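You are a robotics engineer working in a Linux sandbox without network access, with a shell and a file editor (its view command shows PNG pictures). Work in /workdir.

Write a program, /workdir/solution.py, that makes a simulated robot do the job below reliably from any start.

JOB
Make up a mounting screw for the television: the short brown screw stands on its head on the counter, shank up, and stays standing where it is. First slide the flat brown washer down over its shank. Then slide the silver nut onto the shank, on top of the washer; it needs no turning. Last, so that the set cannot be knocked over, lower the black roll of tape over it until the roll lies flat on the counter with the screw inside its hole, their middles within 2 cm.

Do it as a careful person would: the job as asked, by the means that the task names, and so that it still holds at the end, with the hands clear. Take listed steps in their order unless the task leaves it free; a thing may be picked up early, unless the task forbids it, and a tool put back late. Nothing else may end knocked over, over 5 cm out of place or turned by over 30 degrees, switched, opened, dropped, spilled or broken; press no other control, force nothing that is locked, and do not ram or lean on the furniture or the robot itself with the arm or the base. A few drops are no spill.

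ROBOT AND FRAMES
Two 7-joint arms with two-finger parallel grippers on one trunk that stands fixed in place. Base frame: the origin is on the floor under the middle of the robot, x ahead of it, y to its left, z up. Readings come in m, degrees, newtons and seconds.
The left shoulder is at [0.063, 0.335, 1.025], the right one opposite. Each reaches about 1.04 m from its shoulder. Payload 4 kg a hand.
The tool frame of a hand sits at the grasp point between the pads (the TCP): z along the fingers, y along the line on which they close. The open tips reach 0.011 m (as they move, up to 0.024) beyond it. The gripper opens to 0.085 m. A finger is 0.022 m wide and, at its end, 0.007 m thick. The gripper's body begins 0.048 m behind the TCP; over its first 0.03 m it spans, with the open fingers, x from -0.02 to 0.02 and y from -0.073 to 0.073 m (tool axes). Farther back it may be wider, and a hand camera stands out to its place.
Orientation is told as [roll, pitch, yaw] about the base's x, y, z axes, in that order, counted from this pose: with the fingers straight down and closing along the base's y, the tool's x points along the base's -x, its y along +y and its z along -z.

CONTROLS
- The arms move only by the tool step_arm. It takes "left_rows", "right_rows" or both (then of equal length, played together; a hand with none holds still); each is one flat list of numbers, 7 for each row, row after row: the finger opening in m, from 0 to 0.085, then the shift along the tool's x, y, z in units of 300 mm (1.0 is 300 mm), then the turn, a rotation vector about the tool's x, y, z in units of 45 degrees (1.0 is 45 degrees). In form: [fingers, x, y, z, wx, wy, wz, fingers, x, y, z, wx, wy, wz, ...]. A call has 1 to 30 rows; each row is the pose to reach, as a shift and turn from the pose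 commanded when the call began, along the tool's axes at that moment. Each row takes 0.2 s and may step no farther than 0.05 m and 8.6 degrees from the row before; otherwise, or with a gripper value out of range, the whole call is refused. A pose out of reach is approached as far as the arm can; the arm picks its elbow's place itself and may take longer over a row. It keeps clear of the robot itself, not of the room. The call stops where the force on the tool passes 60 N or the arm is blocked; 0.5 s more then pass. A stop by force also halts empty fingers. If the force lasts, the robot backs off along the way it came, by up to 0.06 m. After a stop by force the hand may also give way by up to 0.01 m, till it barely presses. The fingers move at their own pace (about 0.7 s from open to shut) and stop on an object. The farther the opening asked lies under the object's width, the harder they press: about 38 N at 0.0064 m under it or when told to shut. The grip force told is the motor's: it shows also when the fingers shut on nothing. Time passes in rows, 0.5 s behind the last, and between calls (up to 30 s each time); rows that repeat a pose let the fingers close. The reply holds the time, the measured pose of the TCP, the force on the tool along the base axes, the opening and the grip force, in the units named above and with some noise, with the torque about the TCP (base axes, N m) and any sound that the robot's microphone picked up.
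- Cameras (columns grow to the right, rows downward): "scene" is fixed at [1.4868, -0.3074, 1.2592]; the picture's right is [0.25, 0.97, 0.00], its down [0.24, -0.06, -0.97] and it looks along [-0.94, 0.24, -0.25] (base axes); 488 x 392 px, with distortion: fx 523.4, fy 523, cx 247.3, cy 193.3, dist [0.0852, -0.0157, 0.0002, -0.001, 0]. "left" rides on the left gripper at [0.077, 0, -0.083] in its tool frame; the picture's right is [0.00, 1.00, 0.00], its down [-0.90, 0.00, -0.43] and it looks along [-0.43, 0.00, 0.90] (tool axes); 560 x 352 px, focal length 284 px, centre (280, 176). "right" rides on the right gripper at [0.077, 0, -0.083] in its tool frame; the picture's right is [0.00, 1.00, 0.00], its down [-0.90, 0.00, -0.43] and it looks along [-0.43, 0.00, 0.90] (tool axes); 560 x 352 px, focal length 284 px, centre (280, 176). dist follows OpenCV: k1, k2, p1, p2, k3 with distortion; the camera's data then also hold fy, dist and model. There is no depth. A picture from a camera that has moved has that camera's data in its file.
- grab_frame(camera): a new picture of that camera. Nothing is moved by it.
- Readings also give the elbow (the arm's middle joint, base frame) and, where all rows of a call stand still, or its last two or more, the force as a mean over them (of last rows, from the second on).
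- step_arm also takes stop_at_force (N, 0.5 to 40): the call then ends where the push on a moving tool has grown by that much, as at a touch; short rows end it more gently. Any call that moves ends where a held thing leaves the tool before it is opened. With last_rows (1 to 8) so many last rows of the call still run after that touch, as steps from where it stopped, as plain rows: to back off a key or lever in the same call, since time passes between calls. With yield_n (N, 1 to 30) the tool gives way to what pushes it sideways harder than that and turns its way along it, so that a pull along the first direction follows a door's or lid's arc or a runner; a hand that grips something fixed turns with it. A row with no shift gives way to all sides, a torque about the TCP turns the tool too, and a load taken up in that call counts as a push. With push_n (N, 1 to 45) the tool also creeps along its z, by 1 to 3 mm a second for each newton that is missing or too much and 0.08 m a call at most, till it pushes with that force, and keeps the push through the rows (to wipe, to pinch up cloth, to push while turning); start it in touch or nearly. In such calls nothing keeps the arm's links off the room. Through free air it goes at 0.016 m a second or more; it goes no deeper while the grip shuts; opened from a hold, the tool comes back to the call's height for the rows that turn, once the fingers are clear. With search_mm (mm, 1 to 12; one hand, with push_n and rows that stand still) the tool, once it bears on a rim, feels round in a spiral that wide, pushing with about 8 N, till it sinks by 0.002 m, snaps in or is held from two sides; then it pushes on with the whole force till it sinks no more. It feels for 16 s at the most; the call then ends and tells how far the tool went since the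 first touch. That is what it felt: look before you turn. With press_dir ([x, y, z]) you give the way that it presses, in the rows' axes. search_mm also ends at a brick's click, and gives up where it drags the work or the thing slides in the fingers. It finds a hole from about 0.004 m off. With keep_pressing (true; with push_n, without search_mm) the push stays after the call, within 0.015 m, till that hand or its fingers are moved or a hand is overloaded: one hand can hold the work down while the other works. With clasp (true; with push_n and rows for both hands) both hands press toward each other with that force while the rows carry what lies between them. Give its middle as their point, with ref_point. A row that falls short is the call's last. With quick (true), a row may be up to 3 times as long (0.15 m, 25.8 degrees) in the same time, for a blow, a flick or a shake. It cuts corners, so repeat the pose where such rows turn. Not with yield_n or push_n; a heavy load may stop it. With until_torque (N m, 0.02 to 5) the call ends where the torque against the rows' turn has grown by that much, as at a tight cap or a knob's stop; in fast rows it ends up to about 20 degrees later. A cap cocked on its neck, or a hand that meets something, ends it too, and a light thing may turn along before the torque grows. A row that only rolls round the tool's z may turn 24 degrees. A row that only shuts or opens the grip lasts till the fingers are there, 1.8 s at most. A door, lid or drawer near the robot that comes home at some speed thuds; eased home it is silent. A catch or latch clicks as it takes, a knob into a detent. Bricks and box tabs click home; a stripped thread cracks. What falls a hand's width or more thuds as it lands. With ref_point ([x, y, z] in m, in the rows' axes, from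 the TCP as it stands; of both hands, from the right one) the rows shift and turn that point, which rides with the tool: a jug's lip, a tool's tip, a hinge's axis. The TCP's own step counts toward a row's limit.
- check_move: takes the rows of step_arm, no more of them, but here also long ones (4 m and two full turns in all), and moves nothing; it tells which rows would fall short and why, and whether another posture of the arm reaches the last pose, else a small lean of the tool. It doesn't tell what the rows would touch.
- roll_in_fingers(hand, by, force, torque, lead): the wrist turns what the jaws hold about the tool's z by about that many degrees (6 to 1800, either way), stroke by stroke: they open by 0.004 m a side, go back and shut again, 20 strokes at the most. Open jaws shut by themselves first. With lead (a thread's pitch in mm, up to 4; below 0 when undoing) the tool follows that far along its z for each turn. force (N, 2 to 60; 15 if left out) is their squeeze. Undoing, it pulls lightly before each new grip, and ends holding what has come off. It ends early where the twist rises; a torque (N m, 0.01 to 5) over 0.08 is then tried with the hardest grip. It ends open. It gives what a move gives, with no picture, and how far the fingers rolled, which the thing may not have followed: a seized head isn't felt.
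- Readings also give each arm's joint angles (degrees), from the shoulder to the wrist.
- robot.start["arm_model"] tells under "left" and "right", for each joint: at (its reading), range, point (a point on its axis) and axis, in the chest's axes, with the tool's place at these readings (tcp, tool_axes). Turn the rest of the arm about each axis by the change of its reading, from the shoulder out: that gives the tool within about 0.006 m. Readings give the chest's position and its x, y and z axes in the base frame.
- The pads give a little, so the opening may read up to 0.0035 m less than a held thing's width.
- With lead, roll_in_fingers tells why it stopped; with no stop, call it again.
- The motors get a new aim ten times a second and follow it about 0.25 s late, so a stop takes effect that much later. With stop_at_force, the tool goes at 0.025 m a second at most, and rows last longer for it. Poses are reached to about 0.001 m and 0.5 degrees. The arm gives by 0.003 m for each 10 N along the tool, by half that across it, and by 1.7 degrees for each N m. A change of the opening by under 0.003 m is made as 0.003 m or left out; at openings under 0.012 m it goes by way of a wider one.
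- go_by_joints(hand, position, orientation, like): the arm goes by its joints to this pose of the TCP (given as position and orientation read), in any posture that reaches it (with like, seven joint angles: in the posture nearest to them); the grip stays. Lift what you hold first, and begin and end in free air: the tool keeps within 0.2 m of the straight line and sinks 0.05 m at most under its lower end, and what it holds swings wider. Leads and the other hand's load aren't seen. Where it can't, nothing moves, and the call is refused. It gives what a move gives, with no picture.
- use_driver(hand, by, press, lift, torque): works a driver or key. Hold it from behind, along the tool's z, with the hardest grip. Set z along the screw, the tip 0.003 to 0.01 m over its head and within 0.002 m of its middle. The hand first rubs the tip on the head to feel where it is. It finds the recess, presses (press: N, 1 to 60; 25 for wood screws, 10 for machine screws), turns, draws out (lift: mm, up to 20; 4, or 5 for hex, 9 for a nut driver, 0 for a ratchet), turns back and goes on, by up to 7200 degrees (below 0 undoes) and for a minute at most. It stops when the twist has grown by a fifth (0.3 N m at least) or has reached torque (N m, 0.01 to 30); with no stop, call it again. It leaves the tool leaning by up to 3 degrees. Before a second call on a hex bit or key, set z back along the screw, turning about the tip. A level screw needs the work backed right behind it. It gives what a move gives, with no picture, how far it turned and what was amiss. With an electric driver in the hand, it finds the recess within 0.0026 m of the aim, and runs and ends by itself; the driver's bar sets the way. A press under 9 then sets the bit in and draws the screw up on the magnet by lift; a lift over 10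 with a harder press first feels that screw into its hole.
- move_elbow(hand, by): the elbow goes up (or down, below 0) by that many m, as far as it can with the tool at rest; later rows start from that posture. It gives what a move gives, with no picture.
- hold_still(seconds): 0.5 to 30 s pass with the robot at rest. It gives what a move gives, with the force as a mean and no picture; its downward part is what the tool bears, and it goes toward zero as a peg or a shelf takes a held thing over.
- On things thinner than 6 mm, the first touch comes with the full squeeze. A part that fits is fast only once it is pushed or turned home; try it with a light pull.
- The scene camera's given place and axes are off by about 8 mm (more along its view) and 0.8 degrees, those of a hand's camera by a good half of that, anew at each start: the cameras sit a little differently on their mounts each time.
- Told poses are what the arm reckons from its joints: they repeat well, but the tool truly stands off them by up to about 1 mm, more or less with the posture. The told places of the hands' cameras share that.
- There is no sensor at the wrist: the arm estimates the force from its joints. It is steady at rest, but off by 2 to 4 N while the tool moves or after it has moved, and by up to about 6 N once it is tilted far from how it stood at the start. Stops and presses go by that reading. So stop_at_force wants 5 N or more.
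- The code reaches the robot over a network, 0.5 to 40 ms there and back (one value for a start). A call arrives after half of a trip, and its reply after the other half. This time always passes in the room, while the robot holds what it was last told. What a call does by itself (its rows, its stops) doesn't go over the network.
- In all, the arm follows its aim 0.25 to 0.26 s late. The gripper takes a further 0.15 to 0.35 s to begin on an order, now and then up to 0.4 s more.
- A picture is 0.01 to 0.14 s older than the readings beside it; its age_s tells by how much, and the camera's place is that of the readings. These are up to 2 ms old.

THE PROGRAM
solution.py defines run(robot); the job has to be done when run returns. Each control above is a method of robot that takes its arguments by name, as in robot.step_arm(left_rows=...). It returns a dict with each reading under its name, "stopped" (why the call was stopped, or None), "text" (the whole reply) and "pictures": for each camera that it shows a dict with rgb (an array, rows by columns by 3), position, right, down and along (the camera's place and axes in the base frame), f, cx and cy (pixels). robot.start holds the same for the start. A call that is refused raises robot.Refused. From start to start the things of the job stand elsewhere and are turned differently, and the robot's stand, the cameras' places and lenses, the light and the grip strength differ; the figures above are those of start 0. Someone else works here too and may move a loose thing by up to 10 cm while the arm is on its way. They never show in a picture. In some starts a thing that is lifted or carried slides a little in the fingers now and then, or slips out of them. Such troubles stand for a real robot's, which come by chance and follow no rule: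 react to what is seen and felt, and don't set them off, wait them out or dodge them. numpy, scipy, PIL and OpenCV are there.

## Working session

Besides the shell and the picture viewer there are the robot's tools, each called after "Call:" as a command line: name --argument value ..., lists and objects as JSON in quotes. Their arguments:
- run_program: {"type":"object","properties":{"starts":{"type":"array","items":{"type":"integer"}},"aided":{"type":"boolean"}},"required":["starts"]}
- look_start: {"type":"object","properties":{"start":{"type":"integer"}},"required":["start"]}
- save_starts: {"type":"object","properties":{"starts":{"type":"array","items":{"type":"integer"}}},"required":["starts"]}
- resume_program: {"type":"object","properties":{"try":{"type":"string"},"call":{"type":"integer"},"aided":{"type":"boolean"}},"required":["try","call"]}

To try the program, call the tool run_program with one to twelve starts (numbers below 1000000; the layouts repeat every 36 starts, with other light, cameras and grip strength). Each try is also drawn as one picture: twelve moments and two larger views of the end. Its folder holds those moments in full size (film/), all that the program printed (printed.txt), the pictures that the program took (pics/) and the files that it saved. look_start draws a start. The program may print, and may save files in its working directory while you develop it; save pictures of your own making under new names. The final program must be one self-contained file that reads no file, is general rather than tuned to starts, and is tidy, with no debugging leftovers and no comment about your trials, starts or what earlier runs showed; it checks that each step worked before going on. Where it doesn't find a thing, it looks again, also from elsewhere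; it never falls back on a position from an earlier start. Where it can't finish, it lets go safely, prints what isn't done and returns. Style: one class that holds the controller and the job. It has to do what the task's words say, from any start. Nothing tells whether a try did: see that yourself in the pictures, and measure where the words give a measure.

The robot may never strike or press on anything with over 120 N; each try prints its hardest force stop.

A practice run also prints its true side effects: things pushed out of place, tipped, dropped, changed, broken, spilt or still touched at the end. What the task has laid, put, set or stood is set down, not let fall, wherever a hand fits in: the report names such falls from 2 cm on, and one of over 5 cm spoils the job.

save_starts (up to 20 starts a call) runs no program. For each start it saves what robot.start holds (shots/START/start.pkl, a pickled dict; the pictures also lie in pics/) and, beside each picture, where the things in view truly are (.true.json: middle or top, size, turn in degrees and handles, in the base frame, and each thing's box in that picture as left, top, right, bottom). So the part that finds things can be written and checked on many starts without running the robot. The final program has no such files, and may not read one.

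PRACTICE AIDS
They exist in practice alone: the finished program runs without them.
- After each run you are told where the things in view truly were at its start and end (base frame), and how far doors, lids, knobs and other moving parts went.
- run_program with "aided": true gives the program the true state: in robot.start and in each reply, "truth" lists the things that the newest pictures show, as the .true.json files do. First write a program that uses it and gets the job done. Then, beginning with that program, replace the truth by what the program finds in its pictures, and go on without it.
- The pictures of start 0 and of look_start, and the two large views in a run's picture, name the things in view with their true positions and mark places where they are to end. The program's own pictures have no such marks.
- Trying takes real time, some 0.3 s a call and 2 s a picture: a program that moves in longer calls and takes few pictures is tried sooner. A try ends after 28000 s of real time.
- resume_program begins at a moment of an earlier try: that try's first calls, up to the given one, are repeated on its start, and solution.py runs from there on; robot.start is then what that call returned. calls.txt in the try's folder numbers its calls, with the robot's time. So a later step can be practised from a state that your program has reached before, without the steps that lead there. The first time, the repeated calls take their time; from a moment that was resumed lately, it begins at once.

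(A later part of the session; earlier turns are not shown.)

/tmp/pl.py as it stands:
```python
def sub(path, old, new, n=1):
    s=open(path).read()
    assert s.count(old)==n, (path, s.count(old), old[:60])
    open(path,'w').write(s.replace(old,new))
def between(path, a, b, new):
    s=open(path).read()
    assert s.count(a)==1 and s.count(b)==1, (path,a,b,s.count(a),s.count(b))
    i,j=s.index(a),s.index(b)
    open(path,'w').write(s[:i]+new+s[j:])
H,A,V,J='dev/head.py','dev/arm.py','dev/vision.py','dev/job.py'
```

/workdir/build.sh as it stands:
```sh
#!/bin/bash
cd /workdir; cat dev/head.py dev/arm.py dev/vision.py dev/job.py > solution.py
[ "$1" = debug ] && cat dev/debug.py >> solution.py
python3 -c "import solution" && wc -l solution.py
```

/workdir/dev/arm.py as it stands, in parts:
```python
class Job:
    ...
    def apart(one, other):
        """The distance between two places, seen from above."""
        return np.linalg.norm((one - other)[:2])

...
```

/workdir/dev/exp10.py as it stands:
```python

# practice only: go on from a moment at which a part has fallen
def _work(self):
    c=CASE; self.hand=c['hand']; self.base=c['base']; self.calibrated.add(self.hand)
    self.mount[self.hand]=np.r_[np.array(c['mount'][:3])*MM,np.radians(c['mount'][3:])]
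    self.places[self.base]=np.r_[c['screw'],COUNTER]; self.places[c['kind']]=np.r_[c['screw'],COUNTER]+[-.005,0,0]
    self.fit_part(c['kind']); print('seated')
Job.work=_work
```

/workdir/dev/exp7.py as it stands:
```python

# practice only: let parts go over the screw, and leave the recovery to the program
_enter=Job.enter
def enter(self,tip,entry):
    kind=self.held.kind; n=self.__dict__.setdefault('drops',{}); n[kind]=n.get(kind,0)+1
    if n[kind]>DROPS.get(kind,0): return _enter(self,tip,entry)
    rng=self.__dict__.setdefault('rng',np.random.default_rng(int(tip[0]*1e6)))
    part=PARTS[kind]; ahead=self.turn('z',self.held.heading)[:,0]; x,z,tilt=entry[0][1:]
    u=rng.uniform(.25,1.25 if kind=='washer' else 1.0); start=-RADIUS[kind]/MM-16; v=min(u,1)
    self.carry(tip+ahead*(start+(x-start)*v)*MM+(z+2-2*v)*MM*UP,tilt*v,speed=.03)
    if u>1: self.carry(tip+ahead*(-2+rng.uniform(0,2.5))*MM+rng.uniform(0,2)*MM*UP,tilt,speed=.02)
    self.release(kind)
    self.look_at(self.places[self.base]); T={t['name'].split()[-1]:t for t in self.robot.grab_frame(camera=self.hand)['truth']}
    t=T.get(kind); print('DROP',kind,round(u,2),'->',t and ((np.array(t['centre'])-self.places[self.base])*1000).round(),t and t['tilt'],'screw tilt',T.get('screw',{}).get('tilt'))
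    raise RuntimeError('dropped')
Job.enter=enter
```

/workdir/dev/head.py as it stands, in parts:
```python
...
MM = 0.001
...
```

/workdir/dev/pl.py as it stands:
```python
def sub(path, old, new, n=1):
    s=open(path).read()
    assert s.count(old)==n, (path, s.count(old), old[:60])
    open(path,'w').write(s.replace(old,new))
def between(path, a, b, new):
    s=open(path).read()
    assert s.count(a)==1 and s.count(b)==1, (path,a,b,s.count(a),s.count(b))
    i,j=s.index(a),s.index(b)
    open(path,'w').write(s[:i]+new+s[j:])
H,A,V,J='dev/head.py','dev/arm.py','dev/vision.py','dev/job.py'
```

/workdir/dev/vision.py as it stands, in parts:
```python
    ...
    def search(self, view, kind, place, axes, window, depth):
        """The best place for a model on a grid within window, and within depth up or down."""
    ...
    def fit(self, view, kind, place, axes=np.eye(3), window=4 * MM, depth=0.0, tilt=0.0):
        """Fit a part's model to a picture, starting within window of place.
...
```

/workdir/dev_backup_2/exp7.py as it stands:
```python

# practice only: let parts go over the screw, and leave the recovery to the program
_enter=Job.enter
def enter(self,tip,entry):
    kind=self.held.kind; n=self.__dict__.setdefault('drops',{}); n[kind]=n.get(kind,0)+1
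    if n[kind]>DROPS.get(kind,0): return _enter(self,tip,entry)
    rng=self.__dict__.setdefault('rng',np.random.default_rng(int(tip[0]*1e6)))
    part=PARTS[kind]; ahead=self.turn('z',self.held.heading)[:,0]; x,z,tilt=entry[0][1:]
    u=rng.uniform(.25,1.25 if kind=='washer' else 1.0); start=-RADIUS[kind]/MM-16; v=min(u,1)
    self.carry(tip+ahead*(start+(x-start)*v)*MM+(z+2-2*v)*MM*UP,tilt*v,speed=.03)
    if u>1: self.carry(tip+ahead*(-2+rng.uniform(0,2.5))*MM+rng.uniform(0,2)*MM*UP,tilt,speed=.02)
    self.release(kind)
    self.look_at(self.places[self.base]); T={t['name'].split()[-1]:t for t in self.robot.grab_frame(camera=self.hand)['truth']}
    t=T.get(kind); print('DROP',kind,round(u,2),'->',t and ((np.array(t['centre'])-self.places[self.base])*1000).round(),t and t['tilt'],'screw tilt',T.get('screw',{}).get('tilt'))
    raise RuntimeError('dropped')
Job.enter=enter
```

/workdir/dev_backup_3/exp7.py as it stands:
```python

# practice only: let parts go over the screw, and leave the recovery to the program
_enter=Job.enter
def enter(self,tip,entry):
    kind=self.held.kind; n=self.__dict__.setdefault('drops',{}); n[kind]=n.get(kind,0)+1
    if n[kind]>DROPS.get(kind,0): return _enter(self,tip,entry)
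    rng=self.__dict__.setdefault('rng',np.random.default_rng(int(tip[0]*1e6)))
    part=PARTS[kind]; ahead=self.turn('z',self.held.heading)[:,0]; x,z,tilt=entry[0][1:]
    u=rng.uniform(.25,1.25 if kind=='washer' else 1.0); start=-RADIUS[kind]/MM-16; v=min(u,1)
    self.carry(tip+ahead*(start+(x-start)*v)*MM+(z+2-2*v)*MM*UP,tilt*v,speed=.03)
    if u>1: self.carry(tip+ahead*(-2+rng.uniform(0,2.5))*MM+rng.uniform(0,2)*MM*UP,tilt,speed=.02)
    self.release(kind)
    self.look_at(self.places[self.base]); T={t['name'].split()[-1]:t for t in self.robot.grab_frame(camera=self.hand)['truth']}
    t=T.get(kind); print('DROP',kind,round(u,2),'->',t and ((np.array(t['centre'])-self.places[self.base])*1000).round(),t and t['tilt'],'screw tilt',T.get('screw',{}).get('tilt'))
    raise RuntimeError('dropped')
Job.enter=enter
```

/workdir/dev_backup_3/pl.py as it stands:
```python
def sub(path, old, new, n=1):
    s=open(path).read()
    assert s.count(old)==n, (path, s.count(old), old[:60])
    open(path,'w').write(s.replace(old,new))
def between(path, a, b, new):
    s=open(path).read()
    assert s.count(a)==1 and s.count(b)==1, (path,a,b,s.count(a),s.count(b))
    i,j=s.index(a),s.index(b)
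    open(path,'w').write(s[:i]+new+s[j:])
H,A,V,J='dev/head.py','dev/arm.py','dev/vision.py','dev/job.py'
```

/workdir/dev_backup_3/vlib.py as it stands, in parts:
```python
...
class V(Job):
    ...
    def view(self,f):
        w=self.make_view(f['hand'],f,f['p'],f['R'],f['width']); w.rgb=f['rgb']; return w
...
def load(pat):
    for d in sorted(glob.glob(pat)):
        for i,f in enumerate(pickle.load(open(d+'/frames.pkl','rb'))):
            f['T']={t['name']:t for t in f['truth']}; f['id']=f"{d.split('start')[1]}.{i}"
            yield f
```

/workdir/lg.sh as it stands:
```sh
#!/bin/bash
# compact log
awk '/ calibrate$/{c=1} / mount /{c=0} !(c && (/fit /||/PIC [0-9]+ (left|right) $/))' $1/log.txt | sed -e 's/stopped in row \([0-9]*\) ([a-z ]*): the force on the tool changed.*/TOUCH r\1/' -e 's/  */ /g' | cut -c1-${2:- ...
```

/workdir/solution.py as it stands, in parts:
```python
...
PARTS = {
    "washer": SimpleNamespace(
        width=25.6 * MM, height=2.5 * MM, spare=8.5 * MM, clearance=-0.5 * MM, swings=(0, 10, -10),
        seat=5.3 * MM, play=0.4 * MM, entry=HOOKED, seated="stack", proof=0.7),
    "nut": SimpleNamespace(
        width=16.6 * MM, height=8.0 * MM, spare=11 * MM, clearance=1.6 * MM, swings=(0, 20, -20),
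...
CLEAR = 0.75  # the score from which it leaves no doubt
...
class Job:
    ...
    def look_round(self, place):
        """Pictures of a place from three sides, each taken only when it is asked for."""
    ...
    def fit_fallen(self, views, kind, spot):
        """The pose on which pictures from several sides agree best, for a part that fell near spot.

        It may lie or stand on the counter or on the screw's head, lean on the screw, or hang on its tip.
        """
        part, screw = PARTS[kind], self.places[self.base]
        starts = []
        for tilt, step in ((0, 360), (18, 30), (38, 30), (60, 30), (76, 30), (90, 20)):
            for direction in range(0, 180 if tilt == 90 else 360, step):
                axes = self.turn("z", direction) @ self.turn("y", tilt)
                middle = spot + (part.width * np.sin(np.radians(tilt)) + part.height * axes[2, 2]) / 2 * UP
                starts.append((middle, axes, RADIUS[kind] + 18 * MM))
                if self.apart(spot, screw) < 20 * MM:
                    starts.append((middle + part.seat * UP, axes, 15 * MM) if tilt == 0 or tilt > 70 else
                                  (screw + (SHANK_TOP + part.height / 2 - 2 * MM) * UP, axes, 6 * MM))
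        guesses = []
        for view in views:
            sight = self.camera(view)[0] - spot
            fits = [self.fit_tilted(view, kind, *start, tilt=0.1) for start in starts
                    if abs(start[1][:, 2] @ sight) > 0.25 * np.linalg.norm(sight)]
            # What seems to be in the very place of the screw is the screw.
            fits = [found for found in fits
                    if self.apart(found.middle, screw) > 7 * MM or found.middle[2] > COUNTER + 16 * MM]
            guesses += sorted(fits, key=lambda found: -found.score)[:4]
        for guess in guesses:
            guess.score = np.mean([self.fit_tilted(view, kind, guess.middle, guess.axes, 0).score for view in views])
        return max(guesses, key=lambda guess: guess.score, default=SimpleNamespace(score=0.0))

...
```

Call:
resume_program --try "runs/036_start161" --call 67 --aided true

```text
start 161: the program ran to its end; ended at 191 s after 61 calls; force stops 0; side effects: none; picture: runs/037_start161/film.png
truly, at the start (base frame, m): tube washer middle [0.572, -0.096, 0.901], turned -87.0 degrees; tube screw middle [0.516, -0.208, 0.911], turned -90.0 degrees; nut middle [0.429, -0.173, 0.904], turned -116.0 degrees; insulating tape middle [0.869, -0.272, 0.909], turned 97.0 degrees; counter front strip top [0.56, 0.025, 0.9], turned -90.0 degrees; lid middle [0.64, -0.605, 1.11], turned -90.0 degrees; enamel mug middle [0.52, -0.605, 0.94], turned 180.0 degrees; water bottle middle [0.64, -0.605, 1.006], turned -90.0 degrees; kettle lid middle [0.528, -0.755, 1.037], turned 180.0 degrees; stove kettle middle [0.545, -0.755, 1.012], turned 180.0 degrees; steel parts dish middle [0.8, -0.55, 0.921], turned -90.0 degrees
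truly, at the end (base frame, m): tube washer middle [0.518, -0.208, 0.908], turned -59.0 degrees; tube screw middle [0.518, -0.208, 0.911], turned -91.0 degrees; nut middle [0.429, -0.173, 0.904], turned -116.0 degrees; insulating tape middle [0.869, -0.272, 0.909], turned 97.0 degrees; counter front strip top [0.56, 0.025, 0.9], turned -90.0 degrees; enamel mug middle [0.52, -0.605, 0.94], turned 180.0 degrees; water bottle middle [0.64, -0.605, 1.006], turned -90.0 degrees; lid middle [0.64, -0.605, 1.11], turned -90.0 degrees; steel parts dish middle [0.8, -0.55, 0.921], turned -90.0 degrees
seated
```

```bash
cd /workdir && ./build.sh debug; cat dev/exp10.py >> solution.py; echo "CASE=dict(hand='left',base='stack',kind='nut',mount=[-1.84,2.19,2.1,-.17,.35,.05],screw=[.50603,.11804])" >> solution.py; python3 -c "import solution"
```

```text
1006 solution.py
```

Call:
resume_program --try "runs/036_start153" --call 293 --aided true

```text
start 153: the program ran to its end; ended at 774 s after 223 calls; force stops 0; side effects: nut tipped; picture: runs/038_start153/film.png
truly, at the start (base frame, m): tube washer middle [0.45, 0.367, 0.901], turned -155.0 degrees; tube screw middle [0.505, 0.119, 0.911], turned -90.0 degrees; nut middle [0.431, -0.017, 0.904], turned -151.0 degrees; insulating tape middle [0.843, -0.217, 0.909], turned -2.0 degrees; counter front strip top [0.51, 0.075, 0.9], turned -90.0 degrees
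truly, at the end (base frame, m): tube washer middle [0.507, 0.117, 0.908], turned 79.0 degrees; tube screw middle [0.506, 0.118, 0.911], turned -90.0 degrees; nut middle [0.507, 0.118, 0.913], turned 153.0 degrees; insulating tape middle [0.843, -0.217, 0.909], turned -2.0 degrees; counter front strip top [0.51, 0.075, 0.9], turned -90.0 degrees; enamel mug middle [0.47, -0.555, 0.94], turned 180.0 degrees; cross-head screwdriver middle [0.876, 0.33, 0.913], turned 16.0 degrees; water bottle middle [0.59, -0.555, 1.006], turned -90.0 degrees; black rag middle [0.904, 0.153, 0.91], its own corners [[0.748, 0.168, 0.903], [0.897, 0.004, 0.903], [1.063, 0.16, 0.901], [0.903, 0.204, 0.908]], 60% lying open; flat screwdriver middle [0.827, 0.437, 0.912], turned 32.0 degrees
nut: it had to be laid flat
nut: it slipped out of the fingers
nut: it slipped out of the fingers
seated
```

```bash
cd /workdir && ./build.sh debug; cat dev/exp7.py >> solution.py; echo "DROPS={'washer':5,'nut':2,'tape':1}" >> solution.py; python3 -c "import solution"
```

```text
1006 solution.py
```

Call:
run_program --starts '[149,180,183,187,191,195,199,207]' --aided true

```text
start 149: the program ran to its end; ended at 978 s after 681 calls; force stops 0; side effects: none; picture: runs/039_start149/film.png
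truly, at the start (base frame, m): tube washer middle [0.525, 0.129, 0.901], turned 63.0 degrees; tube screw middle [0.415, -0.045, 0.911], turned -90.0 degrees; nut middle [0.42, -0.305, 0.904], turned -41.0 degrees; insulating tape middle [0.672, -0.377, 0.909], turned -7.0 degrees; counter front strip top [0.46, -0.025, 0.9], turned -90.0 degrees; cross-head screwdriver middle [0.826, 0.23, 0.913], turned 16.0 degrees; lid middle [0.54, -0.655, 1.11], turned -90.0 degrees; flat screwdriver middle [0.777, 0.337, 0.912], turned 32.0 degrees
truly, at the end (base frame, m): tube washer middle [0.417, -0.045, 0.908], turned 59.0 degrees; tube screw middle [0.417, -0.045, 0.911], turned -92.0 degrees; nut middle [0.418, -0.043, 0.913], turned -20.0 degrees; insulating tape middle [0.417, -0.044, 0.909], turned 25.0 degrees; counter front strip top [0.46, -0.025, 0.9], turned -90.0 degrees; lid middle [0.54, -0.655, 1.11], turned -90.0 degrees; enamel mug middle [0.42, -0.655, 0.94], turned 180.0 degrees; water bottle middle [0.54, -0.655, 1.006], turned -90.0 degrees; kettle lid middle [0.428, -0.805, 1.037], turned 180.0 degrees
washer: it is no longer where it was
DROP washer 0.31 -> [-12.  15.   5.] 17 screw tilt 0
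washer: dropped
DROP washer 1.19 -> [ 0. -0. 22.] 23 screw tilt 0
washer: dropped
DROP washer 0.85 -> [-5. -9. 12.] 62 screw tilt 0
washer: dropped
DROP washer 0.36 -> [-13. -11.   6.] 19 screw tilt 0
washer: dropped
DROP washer 0.45 -> [-16. -10.   5.] 18 screw tilt 0
washer: dropped
nut: it slipped out of the fingers
DROP nut 0.55 -> [-29. -25.   4.] 180 screw tilt 0
nut: dropped
DROP nut 0.83 -> [-32. -23.   4.] 0 screw tilt 0
nut: dropped
tape: it slipped out of the fingers
DROP tape 0.25 -> [-26. -21.  18.] 18 screw tilt 0
tape: dropped
Done: washer and nut are on the screw, and the tape lies round it.

start 180: the program ran to its end; ended at 775 s after 538 calls; force stops 0; side effects: nut tipped; picture: runs/039_start180/film.png
truly, at the start (base frame, m): tube washer middle [0.606, 0.117, 0.901], turned 55.0 degrees; tube screw middle [0.501, 0.189, 0.911], turned -90.0 degrees; nut middle [0.489, 0.061, 0.904], turned 131.0 degrees; insulating tape middle [0.743, -0.255, 0.909], turned -43.0 degrees; counter front strip top [0.56, 0.075, 0.9], turned -90.0 degrees
truly, at the end (base frame, m): tube washer middle [0.505, 0.19, 0.908], turned -32.0 degrees; tube screw middle [0.505, 0.19, 0.911], turned -91.0 degrees; nut middle [0.505, 0.191, 0.913], turned -74.0 degrees; insulating tape middle [0.504, 0.193, 0.909], turned 26.0 degrees; counter front strip top [0.56, 0.075, 0.9], turned -90.0 degrees; enamel mug middle [0.52, -0.555, 0.94], turned 180.0 degrees; water bottle middle [0.64, -0.555, 1.006], turned -90.0 degrees
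DROP washer 1.19 -> [-1.  0. 22.] 35 screw tilt 0
washer: dropped
DROP washer 0.99 -> [-16.  22.   1.] 180 screw tilt 0
washer: dropped
DROP washer 0.6 -> [-30.   9.   1.] 0 screw tilt 0
washer: dropped
DROP washer 1.02 -> [-26.  13.   1.] 180 screw tilt 0
washer: dropped
DROP washer 1.17 -> [-1.  0. 22.] 143 screw tilt 0
washer: dropped
DROP nut 0.56 -> [-37.  27.   4.] 180 screw tilt 0
nut: dropped
DROP nut 0.72 -> [-19.  -1.   9.] 139 screw tilt 0
nut: dropped
DROP tape 0.49 -> [-1.  3.  9.] 0 screw tilt 0
tape: dropped
Done: washer and nut are on the screw, and the tape lies round it.

start 183: the program ran to its end; ended at 723 s after 511 calls; force stops 0; side effects: none; picture: runs/039_start183/film.png
truly, at the start (base frame, m): tube washer middle [0.475, 0.081, 0.901], turned -25.0 degrees; tube screw middle [0.523, -0.134, 0.911], turned -90.0 degrees; nut middle [0.584, -0.184, 0.904], turned -19.0 degrees; insulating tape middle [0.744, -0.365, 0.909], turned -94.0 degrees; counter front strip top [0.51, -0.025, 0.9], turned -90.0 degrees; enamel mug middle [0.47, -0.655, 0.94], turned 180.0 degrees; water bottle middle [0.59, -0.655, 1.006], turned -90.0 degrees
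truly, at the end (base frame, m): nut middle [0.525, -0.132, 0.913], turned -36.0 degrees; insulating tape middle [0.52, -0.133, 0.909], turned -63.0 degrees; counter front strip top [0.51, -0.025, 0.9], turned -90.0 degrees
DROP washer 0.35 -> [-31. -11.   1.] 0 screw tilt 0
washer: dropped
DROP washer 0.93 -> [-7. -7. 12.] 60 screw tilt 0
washer: dropped
washer: it slipped out of the fingers
DROP washer 0.9 -> [-26. -13.   1.] 180 screw tilt 0
washer: dropped
DROP washer 0.28 -> [-35.  -8.   1.] 180 screw tilt 0
washer: dropped
DROP washer 0.95 -> [-27. -12.   1.] 0 screw tilt 0
washer: dropped
DROP nut 0.47 -> [-19.  -1.   9.] 53 screw tilt 0
nut: dropped
DROP nut 0.85 -> [ 1.  1. 13.] 0 screw tilt 0
nut: dropped
DROP tape 0.53 -> [-4.  1.  9.] 0 screw tilt 0
tape: dropped
Done: washer and nut are on the screw, and the tape lies round it.

start 187: the program ran to its end; ended at 841 s after 569 calls; force stops 0; side effects: none; picture: runs/039_start187/film.png
truly, at the start (base frame, m): tube washer middle [0.409, -0.074, 0.901], turned -69.0 degrees; tube screw middle [0.505, -0.042, 0.911], turned -90.0 degrees; nut middle [0.598, -0.124, 0.904], turned 146.0 degrees; insulating tape middle [0.823, -0.313, 0.909], turned 34.0 degrees; counter front strip top [0.51, -0.025, 0.9], turned -90.0 degrees; enamel mug middle [0.47, -0.655, 0.94], turned 180.0 degrees
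truly, at the end (base frame, m): tube washer middle [0.505, -0.037, 0.908], turned 138.0 degrees; tube screw middle [0.505, -0.036, 0.911], turned -92.0 degrees; nut middle [0.598, -0.124, 0.904], turned 146.0 degrees; insulating tape middle [0.823, -0.313, 0.909], turned 34.0 degrees; counter front strip top [0.51, -0.025, 0.9], turned -90.0 degrees
DROP washer 0.55 -> [ 8.  3. 12.] 63 screw tilt 0
washer: dropped
DROP washer 0.99 -> [-46. -19.   1.] 0 screw tilt 0
washer: dropped
DROP washer 0.87 -> [-35. -16.   1.] 180 screw tilt 0
washer: dropped
DROP washer 0.37 -> [-22. -12.   1.] 180 screw tilt 0
washer: dropped
DROP washer 0.9 -> [-11.  -2.  12.] 120 screw tilt 0
washer: dropped
washer: it slipped out of the fingers
Not done: washer, nut, tape not in place; the screw is nowhere to be seen

start 191: the program ran to its end; ended at 886 s after 604 calls; force stops 0; side effects: none; picture: runs/039_start191/film.png
truly, at the start (base frame, m): tube washer middle [0.525, 0.219, 0.901], turned -110.0 degrees; tube screw middle [0.453, -0.04, 0.911], turned -90.0 degrees; nut middle [0.477, -0.28, 0.904], turned -44.0 degrees; insulating tape middle [0.752, -0.176, 0.909], turned -125.0 degrees; counter front strip top [0.51, -0.025, 0.9], turned -90.0 degrees; cross-head screwdriver middle [0.876, 0.23, 0.913], turned 16.0 degrees
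truly, at the end (base frame, m): tube washer middle [0.453, -0.039, 0.908], turned -126.0 degrees; tube screw middle [0.453, -0.039, 0.911], turned -87.0 degrees; insulating tape middle [0.452, -0.035, 0.909], turned -97.0 degrees; counter front strip top [0.51, -0.025, 0.9], turned -90.0 degrees; enamel mug middle [0.47, -0.655, 0.94], turned 180.0 degrees; lid middle [0.59, -0.655, 1.11], turned -90.0 degrees; water bottle middle [0.59, -0.655, 1.006], turned -90.0 degrees
DROP washer 1.07 -> [-1.  0. 22.] 38 screw tilt 0
washer: dropped
DROP washer 0.76 -> [-31. -23.   1.] 180 screw tilt 0
washer: dropped
DROP washer 1.05 -> [-21. -22.   1.] 0 screw tilt 0
washer: dropped
DROP washer 0.67 -> [-7. -5. 12.] 63 screw tilt 0
washer: dropped
washer: it had to be laid flat
DROP washer 1.17 -> [-1. -1.  8.] 0 screw tilt 0
washer: dropped
DROP nut 0.38 -> [-29. -31.   4.] 180 screw tilt 0
nut: dropped
DROP nut 0.7 -> [-35. -20.   4.] 0 screw tilt 0
nut: dropped
DROP tape 0.7 -> [-1.  4.  9.] 0 screw tilt 0
tape: dropped
Done: washer and nut are on the screw, and the tape lies round it.

start 195: the program ran to its end; ended at 735 s after 523 calls; force stops 0; side effects: nut tipped; picture: runs/039_start195/film.png
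truly, at the start (base frame, m): tube washer middle [0.607, 0.196, 0.901], turned -104.0 degrees; tube screw middle [0.535, 0.264, 0.911], turned -90.0 degrees; nut middle [0.529, -0.128, 0.904], turned -42.0 degrees; insulating tape middle [0.643, -0.105, 0.909], turned -157.0 degrees; counter front strip top [0.51, 0.075, 0.9], turned -90.0 degrees
truly, at the end (base frame, m): tube washer middle [0.536, 0.264, 0.908], turned 97.0 degrees; tube screw middle [0.536, 0.264, 0.911], turned -91.0 degrees; nut middle [0.534, 0.264, 0.913], turned 52.0 degrees; insulating tape middle [0.539, 0.264, 0.909], turned -128.0 degrees; counter front strip top [0.51, 0.075, 0.9], turned -90.0 degrees
DROP washer 0.28 -> [-21. -23.   1.] 180 screw tilt 0
washer: dropped
DROP washer 1.18 -> [-23.   4.   5.] 14 screw tilt 0
washer: dropped
DROP washer 0.49 -> [-27.   4.   1.] 0 screw tilt 0
washer: dropped
DROP washer 0.35 -> [-24.   3.   1.] 0 screw tilt 0
washer: dropped
DROP washer 1.17 -> [-1.  0. 22.] 31 screw tilt 0
washer: dropped
DROP nut 0.3 -> [-30.  27.   4.] 180 screw tilt 0
nut: dropped
DROP nut 0.44 -> [-17.  -3.   9.] 132 screw tilt 0
nut: dropped
DROP tape 0.69 -> [3. 1. 9.] 0 screw tilt 0
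tape: dropped
Done: washer and nut are on the screw, and the tape lies round it.

start 199: the program ran to its end; ended at 929 s after 642 calls; force stops 0; side effects: none; picture: runs/039_start199/film.png
truly, at the start (base frame, m): tube washer middle [0.443, 0.282, 0.901], turned -90.0 degrees; tube screw middle [0.537, -0.036, 0.911], turned -90.0 degrees; nut middle [0.511, -0.077, 0.904], turned -108.0 degrees; insulating tape middle [0.66, -0.228, 0.909], turned -3.0 degrees; counter front strip top [0.51, 0.075, 0.9], turned -90.0 degrees
truly, at the end (base frame, m): tube washer middle [0.537, -0.038, 0.908], turned -142.0 degrees; tube screw middle [0.537, -0.037, 0.911], turned -89.0 degrees; nut middle [0.537, -0.038, 0.913], turned 23.0 degrees; insulating tape middle [0.536, -0.042, 0.909], turned 11.0 degrees; counter front strip top [0.51, 0.075, 0.9], turned -90.0 degrees; enamel mug middle [0.47, -0.555, 0.94], turned 180.0 degrees; lid middle [0.59, -0.555, 1.11], turned -90.0 degrees; water bottle middle [0.59, -0.555, 1.006], turned -90.0 degrees; stove kettle middle [0.495, -0.705, 1.012], turned 180.0 degrees
DROP washer 0.33 -> [-20.  13.   5.] 15 screw tilt 0
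washer: dropped
DROP washer 0.72 -> [-28.  21.   1.] 180 screw tilt 0
washer: dropped
DROP washer 0.38 -> [-14.  11.   5.] 162 screw tilt 0
washer: dropped
DROP washer 0.42 -> [-15.  10.   6.] 161 screw tilt 0
washer: dropped
DROP washer 1.23 -> [-14.   9.   6.] 19 screw tilt 0
washer: dropped
DROP nut 0.35 -> [-16.  20.   8.] 90 screw tilt 0
nut: dropped
nut: it had to be laid flat
DROP nut 0.41 -> [-37.  29.   4.] 0 screw tilt 0
nut: dropped
DROP tape 0.92 -> [-1. -5.  9.] 0 screw tilt 0
tape: dropped
Done: washer and nut are on the screw, and the tape lies round it.

start 207: the program ran to its end; ended at 814 s after 576 calls; force stops 0; side effects: insulating tape was let fall 3 cm into its place; picture: runs/039_start207/film.png
truly, at the start (base frame, m): tube washer middle [0.555, 0.251, 0.901], turned -31.0 degrees; tube screw middle [0.572, 0.171, 0.911], turned -90.0 degrees; nut middle [0.467, -0.234, 0.904], turned -141.0 degrees; insulating tape middle [0.821, -0.191, 0.909], turned 78.0 degrees; counter front strip top [0.51, 0.025, 0.9], turned -90.0 degrees
truly, at the end (base frame, m): tube washer middle [0.573, 0.17, 0.908], turned -35.0 degrees; tube screw middle [0.573, 0.17, 0.911], turned -91.0 degrees; nut middle [0.573, 0.17, 0.913], turned 40.0 degrees; insulating tape middle [0.577, 0.174, 0.909], turned 115.0 degrees; counter front strip top [0.51, 0.025, 0.9], turned -90.0 degrees
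DROP washer 0.91 -> [-26.  10.   1.] 180 screw tilt 0
washer: dropped
DROP washer 0.52 -> [-9.  3. 12.] 119 screw tilt 0
washer: dropped
washer: it slipped out of the fingers
DROP washer 0.45 -> [-17.   8.   5.] 163 screw tilt 0
washer: dropped
DROP washer 0.42 -> [-17.   4.   6.] 160 screw tilt 0
washer: dropped
DROP washer 0.65 -> [-37.  12.   1.] 0 screw tilt 0
washer: dropped
DROP nut 0.35 -> [-27.  19.   4.] 0 screw tilt 0
nut: dropped
DROP nut 0.87 -> [-42.  -7.   4.] 0 screw tilt 0
nut: dropped
DROP tape 0.9 -> [6. 3. 9.] 0 screw tilt 0
tape: dropped
Done: washer and nut are on the screw, and the tape lies round it.
```

```bash
cd /workdir && ./lg.sh runs/039_start187 150 | grep -v "hints\|look_over\|park\|PIC [0-9]* [a-z]* $" | grep -A95 "DROP washer 0.9 " | cut -c1-130 | tail -62
```

```text
 488.2 grasp washer [ 0.56 -0.01 0.9 ]
 489.8 move [ 0.32 0.22 -0.42] [1.6, 1.5, 0.0] 0.0337 
 491.6 move [0.82 0.42 8.88] [1.9, 0.4, 0.9] 0.0337 TOUCH r6
 503.5 gripped -10 0.0255 [-1.0, -0.9, 3.0]
 504.6 PIC 80 right {'washer': ([0.558, -0.01, 0.902], 180)}
 504.6 fit washer [557.36 -11.54 900. ] 0.62
 504.6 held [-0.44 0.18 24.5 ] tilt [0. 0.] w 0.0255 17.6
 505.7 thread
 505.7 take_aim
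 508.4 PIC 81 right {'washer': ([0.482, -0.058, 0.929], 180)}
 508.4 fit washer [481.25 -59.44 927.2 ] 0.78
 508.4 held [-0.95 0.25 24.5 ] tilt [1.74 1.01] w 0.0255 15.0
 508.4 fit screw [505.5 -42.38 900.01] 1.0
 508.4 fit washer [504.06 -40.58 899.88] 0.36
 508.4 enter [ 0.51 -0.04 0.92]
 510.0 move [ 0.09 -0.07 -0.03] part-screw [-1.6 -1.14 25.67] [0.1, -0.3, 0.4] 0.0255 
 514.5 move [-0.27 0.33 -0.42] part-screw [ 0.34 0.69 17.88] [-0.3, 0.8, 0.6] 0.0255 
 514.5 entered True
 517.0 move [0.75 0.98 8.58] [-0.5, 1.7, 5.3] 0.0112 TOUCH r10
 517.0 *** washer: it slipped out of the fingers
 517.0 put_back washer
 517.0 release washer
 519.6 is_seated washer
 522.0 PIC 82 right {'washer': ([0.505, -0.037, 0.908], 180), 'screw': ([0.505, -0.036, 0.911], 0)}
 522.0 fit stack [504.43 -38.53 900. ] 1.0
 530.1 fit stack [507.04 -39.28 900. ] 0.49
 538.2 fit stack [506.63 -37.8 900. ] 0.88
 538.2 seated False
 538.2 find_fallen washer [ 0.51 -0.04 0.9 ]
 538.2 calibrate
 538.2 mount [ 4.27 -1.97 -2.21] [ 0.21 -0.22 0.06] [505.5 -42.38 900. ]
 556.2 fallen washer 0.46 [-0.44 7.1 5.09] tilt 14 dir -59
 556.2 locate washer
 556.2 find washer
 567.7 inspect washer [ 0.51 -0.04 0.9 ]
 570.6 fit washer [502.82 -39.78 902.77] 0.54
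 573.3 fit washer [501. -37.75 900.41] 0.33
 576.1 inspect washer [ 0.51 -0.04 0.9 ]
 579.1 fit washer [502.96 -39.5 903.17] 0.63
 579.1 is_seated washer
 580.9 fit stack [504.54 -38.51 900. ] 1.0
 589.1 fit stack [504.78 -39.1 900. ] 0.39
 597.4 fit stack [506.58 -38.04 900. ] 0.93
 597.4 seated False
 597.4 find_fallen washer [ 0.51 -0.04 0.9 ]
 597.4 calibrate
 597.4 mount [ 4.27 -1.97 -2.21] [ 0.21 -0.22 0.06] [505.5 -42.38 900. ]
 615.5 fallen washer 0.41 [-1.18 8.08 8.89] tilt 36 dir 116
 615.5 locate washer
 615.5 find washer
 624.9 inspect washer [ 0.51 -0.04 0.9 ]
 627.7 fit washer [501.79 -40.32 901.05] 0.38
 630.3 fit washer [501.64 -37.88 900.51] 0.42
 633.2 inspect washer [ 0.51 -0.04 0.9 ]
 636.0 fit washer [502.36 -40.33 901.96] 0.52
 638.6 fit washer [502.36 -37.53 902.87] 0.48
 711.3 find_standing washer [ 0.5 -0.04 0.9 ]
 735.4 find_fallen washer [ 0.41 -0.04 0.9 ]
 735.4 calibrate
 758.5 find screw
 827.0 inspect screw [0.73 0.3 0.9 ]
 837.9 *** Not done: washer, nut, tape not in place; the screw is nowhere to be seen
```

```bash
cd /workdir && cat > dev/t_nudge.py <<'EOF'
exec(open('/workdir/dev/vlib.py').read())
import re,os
from multiprocessing import Pool
def run(d):
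    out=[]
    if not os.path.exists(d+'/frames.pkl'): return out
    F=pickle.load(open(d+'/frames.pkl','rb')); L=open(d+'/log.txt').read().split('\n'); v=V()
    kind=None; ids=[]
    for l in L:
        m=re.search(r' is_seated (\w+)',l)
        if m: kind=m[1]; ids=[]
        m=re.search(r' PIC (\d+)',l)
        if m: ids.append(int(m[1]))
        if re.search(' seated (True|False)',l):
            f=F[ids[0]]; screw=f['p']+f['R'][:,2]*(.9-f['p'][2])/f['R'][2,2]
            T={t['name']:t for f in F[:ids[-1]+1] for t in f['truth']}
            w=np.array(T['tube washer']['centre']); on=abs(w[2]-.908)<.0015 and T['tube washer']['tilt'] in (0,1,179,180)
            for i in ids:
                v.mount[F[i]['hand']]=F[i]['mount']; r=v.fit(v.view(F[i]),'stack',screw,window=8*MM)
                out.append((kind,bool(on),round(r.score,2),round(v.apart(r.place,screw)*1000,1),round(v.apart(r.place,w)*1000,1),d[5:],i,T['tube washer']['tilt'],round(v.apart(w,screw)*1000)))
    return out
ds=[d for p in sys.argv[1:] for d in sorted(glob.glob(p))]
with Pool(2) as p: O=sum(p.map(run,ds,1),[])
pickle.dump(O,open('/tmp/nudge.pkl','wb'))
print('not on:',len([o for o in O if not o[1]])); [print(o) for o in sorted([o for o in O if not o[1]],key=lambda o:-o[2])[:10]]
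for k in ('washer','nut','tape'):
    S=[o for o in O if o[1] and o[0]==k]; print(k,len(S),np.percentile([o[2] for o in S],[0,5,25,50,75,100]))
    print('  worst place errors at >0.75:',sorted([(o[4],o[2],o[5],o[6]) for o in S if o[2]>.75])[-4:])
EOF
OMP_NUM_THREADS=1 python3 dev/t_nudge.py 'runs/02[2589]_*' 'runs/03*_*'
```

```text
not on: 353
('washer', False, 0.69, np.float64(4.5), np.float64(4.5), '029_start16', 16, 64, 9)
('washer', False, 0.67, np.float64(6.6), np.float64(7.5), '039_start195', 70, 31, 1)
('washer', False, 0.61, np.float64(6.6), np.float64(7.4), '032_start138', 87, 65, 10)
('washer', False, 0.58, np.float64(6.0), np.float64(4.9), '028_start0', 14, 62, 10)
('washer', False, 0.58, np.float64(5.0), np.float64(6.5), '032_start138', 72, 65, 11)
('washer', False, 0.58, np.float64(4.9), np.float64(6.0), '032_start138', 109, 26, 2)
('washer', False, 0.57, np.float64(4.9), np.float64(7.0), '032_start138', 58, 65, 12)
('washer', False, 0.57, np.float64(7.8), np.float64(7.9), '036_start150', 54, 31, 0)
('washer', False, 0.57, np.float64(3.4), np.float64(6.9), '039_start183', 31, 60, 10)
('washer', False, 0.57, np.float64(5.8), np.float64(5.4), '039_start187', 72, 120, 11)
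washer 74 [0.72 0.81 0.99 1.   1.   1.  ]
  worst place errors at >0.75: [(np.float64(1.7), 1.0, '033_start157', 55), (np.float64(1.7), 1.0, '039_start187', 82), (np.float64(1.8), 0.94, '039_start187', 84), (np.float64(1.9), 0.93, '039_start187', 95)]
nut 308 [0.28 0.4  0.71 0.92 0.99 1.  ]
  worst place errors at >0.75: [(np.float64(1.9), 0.9, '036_start145', 92), (np.float64(1.9), 0.99, '032_start140', 62), (np.float64(1.9), 1.0, '033_start164', 86), (np.float64(1.9), 1.0, '036_start162', 64)]
tape 93 [0.22 0.3  0.39 0.44 0.52 0.97]
  worst place errors at >0.75: [(np.float64(0.5), 0.96, '029_start100', 37), (np.float64(0.5), 0.97, '029_start34', 36), (np.float64(0.9), 0.96, '029_start100', 38), (np.float64(1.2), 0.94, '039_start149', 142)]
```

```bash
cd /workdir && cat > /tmp/p11.py <<'EOF'
exec(open('/workdir/dev/pl.py').read())
sub(J,'''        part, screw = PARTS[kind], self.places[self.base]
        leeway = part.play + 3 * MM
        for view in self.look_round(screw):
''','''        part, screw = PARTS[kind], self.places[self.base]
        leeway = part.play + 3 * MM
        for view in self.look_round(screw):
            stack = self.fit(view, "stack", screw, window=8 * MM)
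            if stack.score > CLEAR:  # the screw may have been nudged
                screw = self.places[self.base] = stack.place
''')
EOF
python3 /tmp/p11.py; grep " 519\.[567]" runs/039_start187/calls.txt; ./build.sh debug; cat dev/exp10.py >> solution.py; echo "CASE=dict(hand='right',base='screw',kind='washer',mount=[4.27,-1.97,-2.21,.21,-.22,.06],screw=[.5055,-.04238])" >> solution.py; python3 -c "import solution"; python3 - <<'EOF'
import pickle,numpy as np
M=pickle.load(open('/workdir/runs/039_start187/moves.pkl','rb'))
for name,k,r,ctx,h in M:
    if 503<r['t']<520: print(r['t'],name,ctx,k.get(h+'_rows',[0])[0],r[h+'_width'],r[h+'_grasp_force'],r[h+'_wrist_force'],r[h+'_position'],(r['stopped'] or '')[:100])
EOF
```

```text
355 519.6 s step_arm
1009 solution.py
503.5 step_arm pick/grasp 0.0206 0.0255 17.4 [-1.0, -0.9, 3.0] [0.5577, -0.0112, 0.9245] 
504.6 hold_still pick 0 0.0255 17.6 [-0.9, -0.9, 3.1] [0.5577, -0.0112, 0.9245] 
505.7 step_arm pick 0.0206 0.0255 17.1 [-0.1, 0.9, -0.3] [0.5574, -0.0108, 0.9519] 
507.3 step_arm thread/take_aim 0.0206 0.0255 15.6 [-1.1, -1.0, -0.8] [0.4819, -0.0587, 0.9518] 
508.4 hold_still thread/take_aim 0 0.0255 15.0 [-1.0, -1.0, -0.8] [0.482, -0.0587, 0.9517] 
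510.0 step_arm thread/enter 0.0206 0.0255 14.9 [0.1, -0.3, 0.4] [0.4943, -0.0496, 0.9474] 
514.5 step_arm thread/enter 0.0206 0.0255 14.8 [-0.3, 0.8, 0.6] [0.5059, -0.0413, 0.9424] 
517.0 step_arm thread 0.0206 0.0112 0.1 [-0.5, 1.7, 5.3] [0.5066, -0.0404, 0.9344] stopped in row 10 (right hand): the force on the tool changed by as much as was asked; the commanded
518.7 step_arm put_back/release 0.034100000000000005 0.0347 0.0 [-1.8, 1.1, 0.6] [0.506, -0.0409, 0.9331] 
519.6 step_arm put_back/release 0.034100000000000005 0.0347 0.1 [-0.8, -0.5, -0.2] [0.5057, -0.0416, 0.9606] 
```

Call:
resume_program --try "runs/039_start187" --call 355 --aided true

```text
start 187: the program ran to its end; ended at 522 s after 3 calls; force stops 0; side effects: none; picture: runs/040_start187/film.png
truly, at the start (base frame, m): tube washer middle [0.409, -0.074, 0.901], turned -69.0 degrees; tube screw middle [0.505, -0.042, 0.911], turned -90.0 degrees; nut middle [0.598, -0.124, 0.904], turned 146.0 degrees; insulating tape middle [0.823, -0.313, 0.909], turned 34.0 degrees; counter front strip top [0.51, -0.025, 0.9], turned -90.0 degrees; enamel mug middle [0.47, -0.655, 0.94], turned 180.0 degrees
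truly, at the end (base frame, m): tube washer middle [0.505, -0.037, 0.908], turned 138.0 degrees; tube screw middle [0.505, -0.036, 0.911], turned -92.0 degrees; nut middle [0.598, -0.124, 0.904], turned 146.0 degrees; insulating tape middle [0.823, -0.313, 0.909], turned 34.0 degrees; counter front strip top [0.51, -0.025, 0.9], turned -90.0 degrees; cross-head screwdriver middle [0.876, 0.23, 0.913], turned 16.0 degrees; black rag middle [0.904, 0.053, 0.91], its own corners [[0.748, 0.068, 0.903], [0.897, -0.096, 0.903], [1.063, 0.06, 0.901], [0.903, 0.104, 0.908]], 60% lying open
seated
```

```bash
cd /workdir && ./build.sh && awk 'length>120{print FILENAME": "FNR": "length}' solution.py; grep -n "open(\|truth\|pickle\|import" solution.py; cp solution.py solution_candidate1.py; python3 - <<'EOF'
import ast,re
src=open('/workdir/solution.py').read(); t=ast.parse(src)
names=[n.name for n in ast.walk(t) if isinstance(n,ast.FunctionDef)]+[x.id for n in t.body if isinstance(n,ast.Assign) for x in n.targets]
print('unused:',[n for n in names if len(re.findall(r'\b'+n+r'\b',src))<2])
for f in ast.walk(t):
    if isinstance(f,ast.FunctionDef):
        st={n.id for n in ast.walk(f) if isinstance(n,ast.Name) and isinstance(n.ctx,ast.Store)}|{a.arg for a in f.args.args}
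        ld={n.id for n in ast.walk(f) if isinstance(n,ast.Name) and isinstance(n.ctx,ast.Load)}
        u=st-ld-{'_','self'}
        if u: print(f.name,u)
EOF
```

```text
939 solution.py
2:from contextlib import suppress
3:from types import SimpleNamespace
5:import cv2
6:import numpy as np
7:from scipy.optimize import least_squares
8:from scipy.spatial.transform import Rotation
unused: ['run', '__init__']
```

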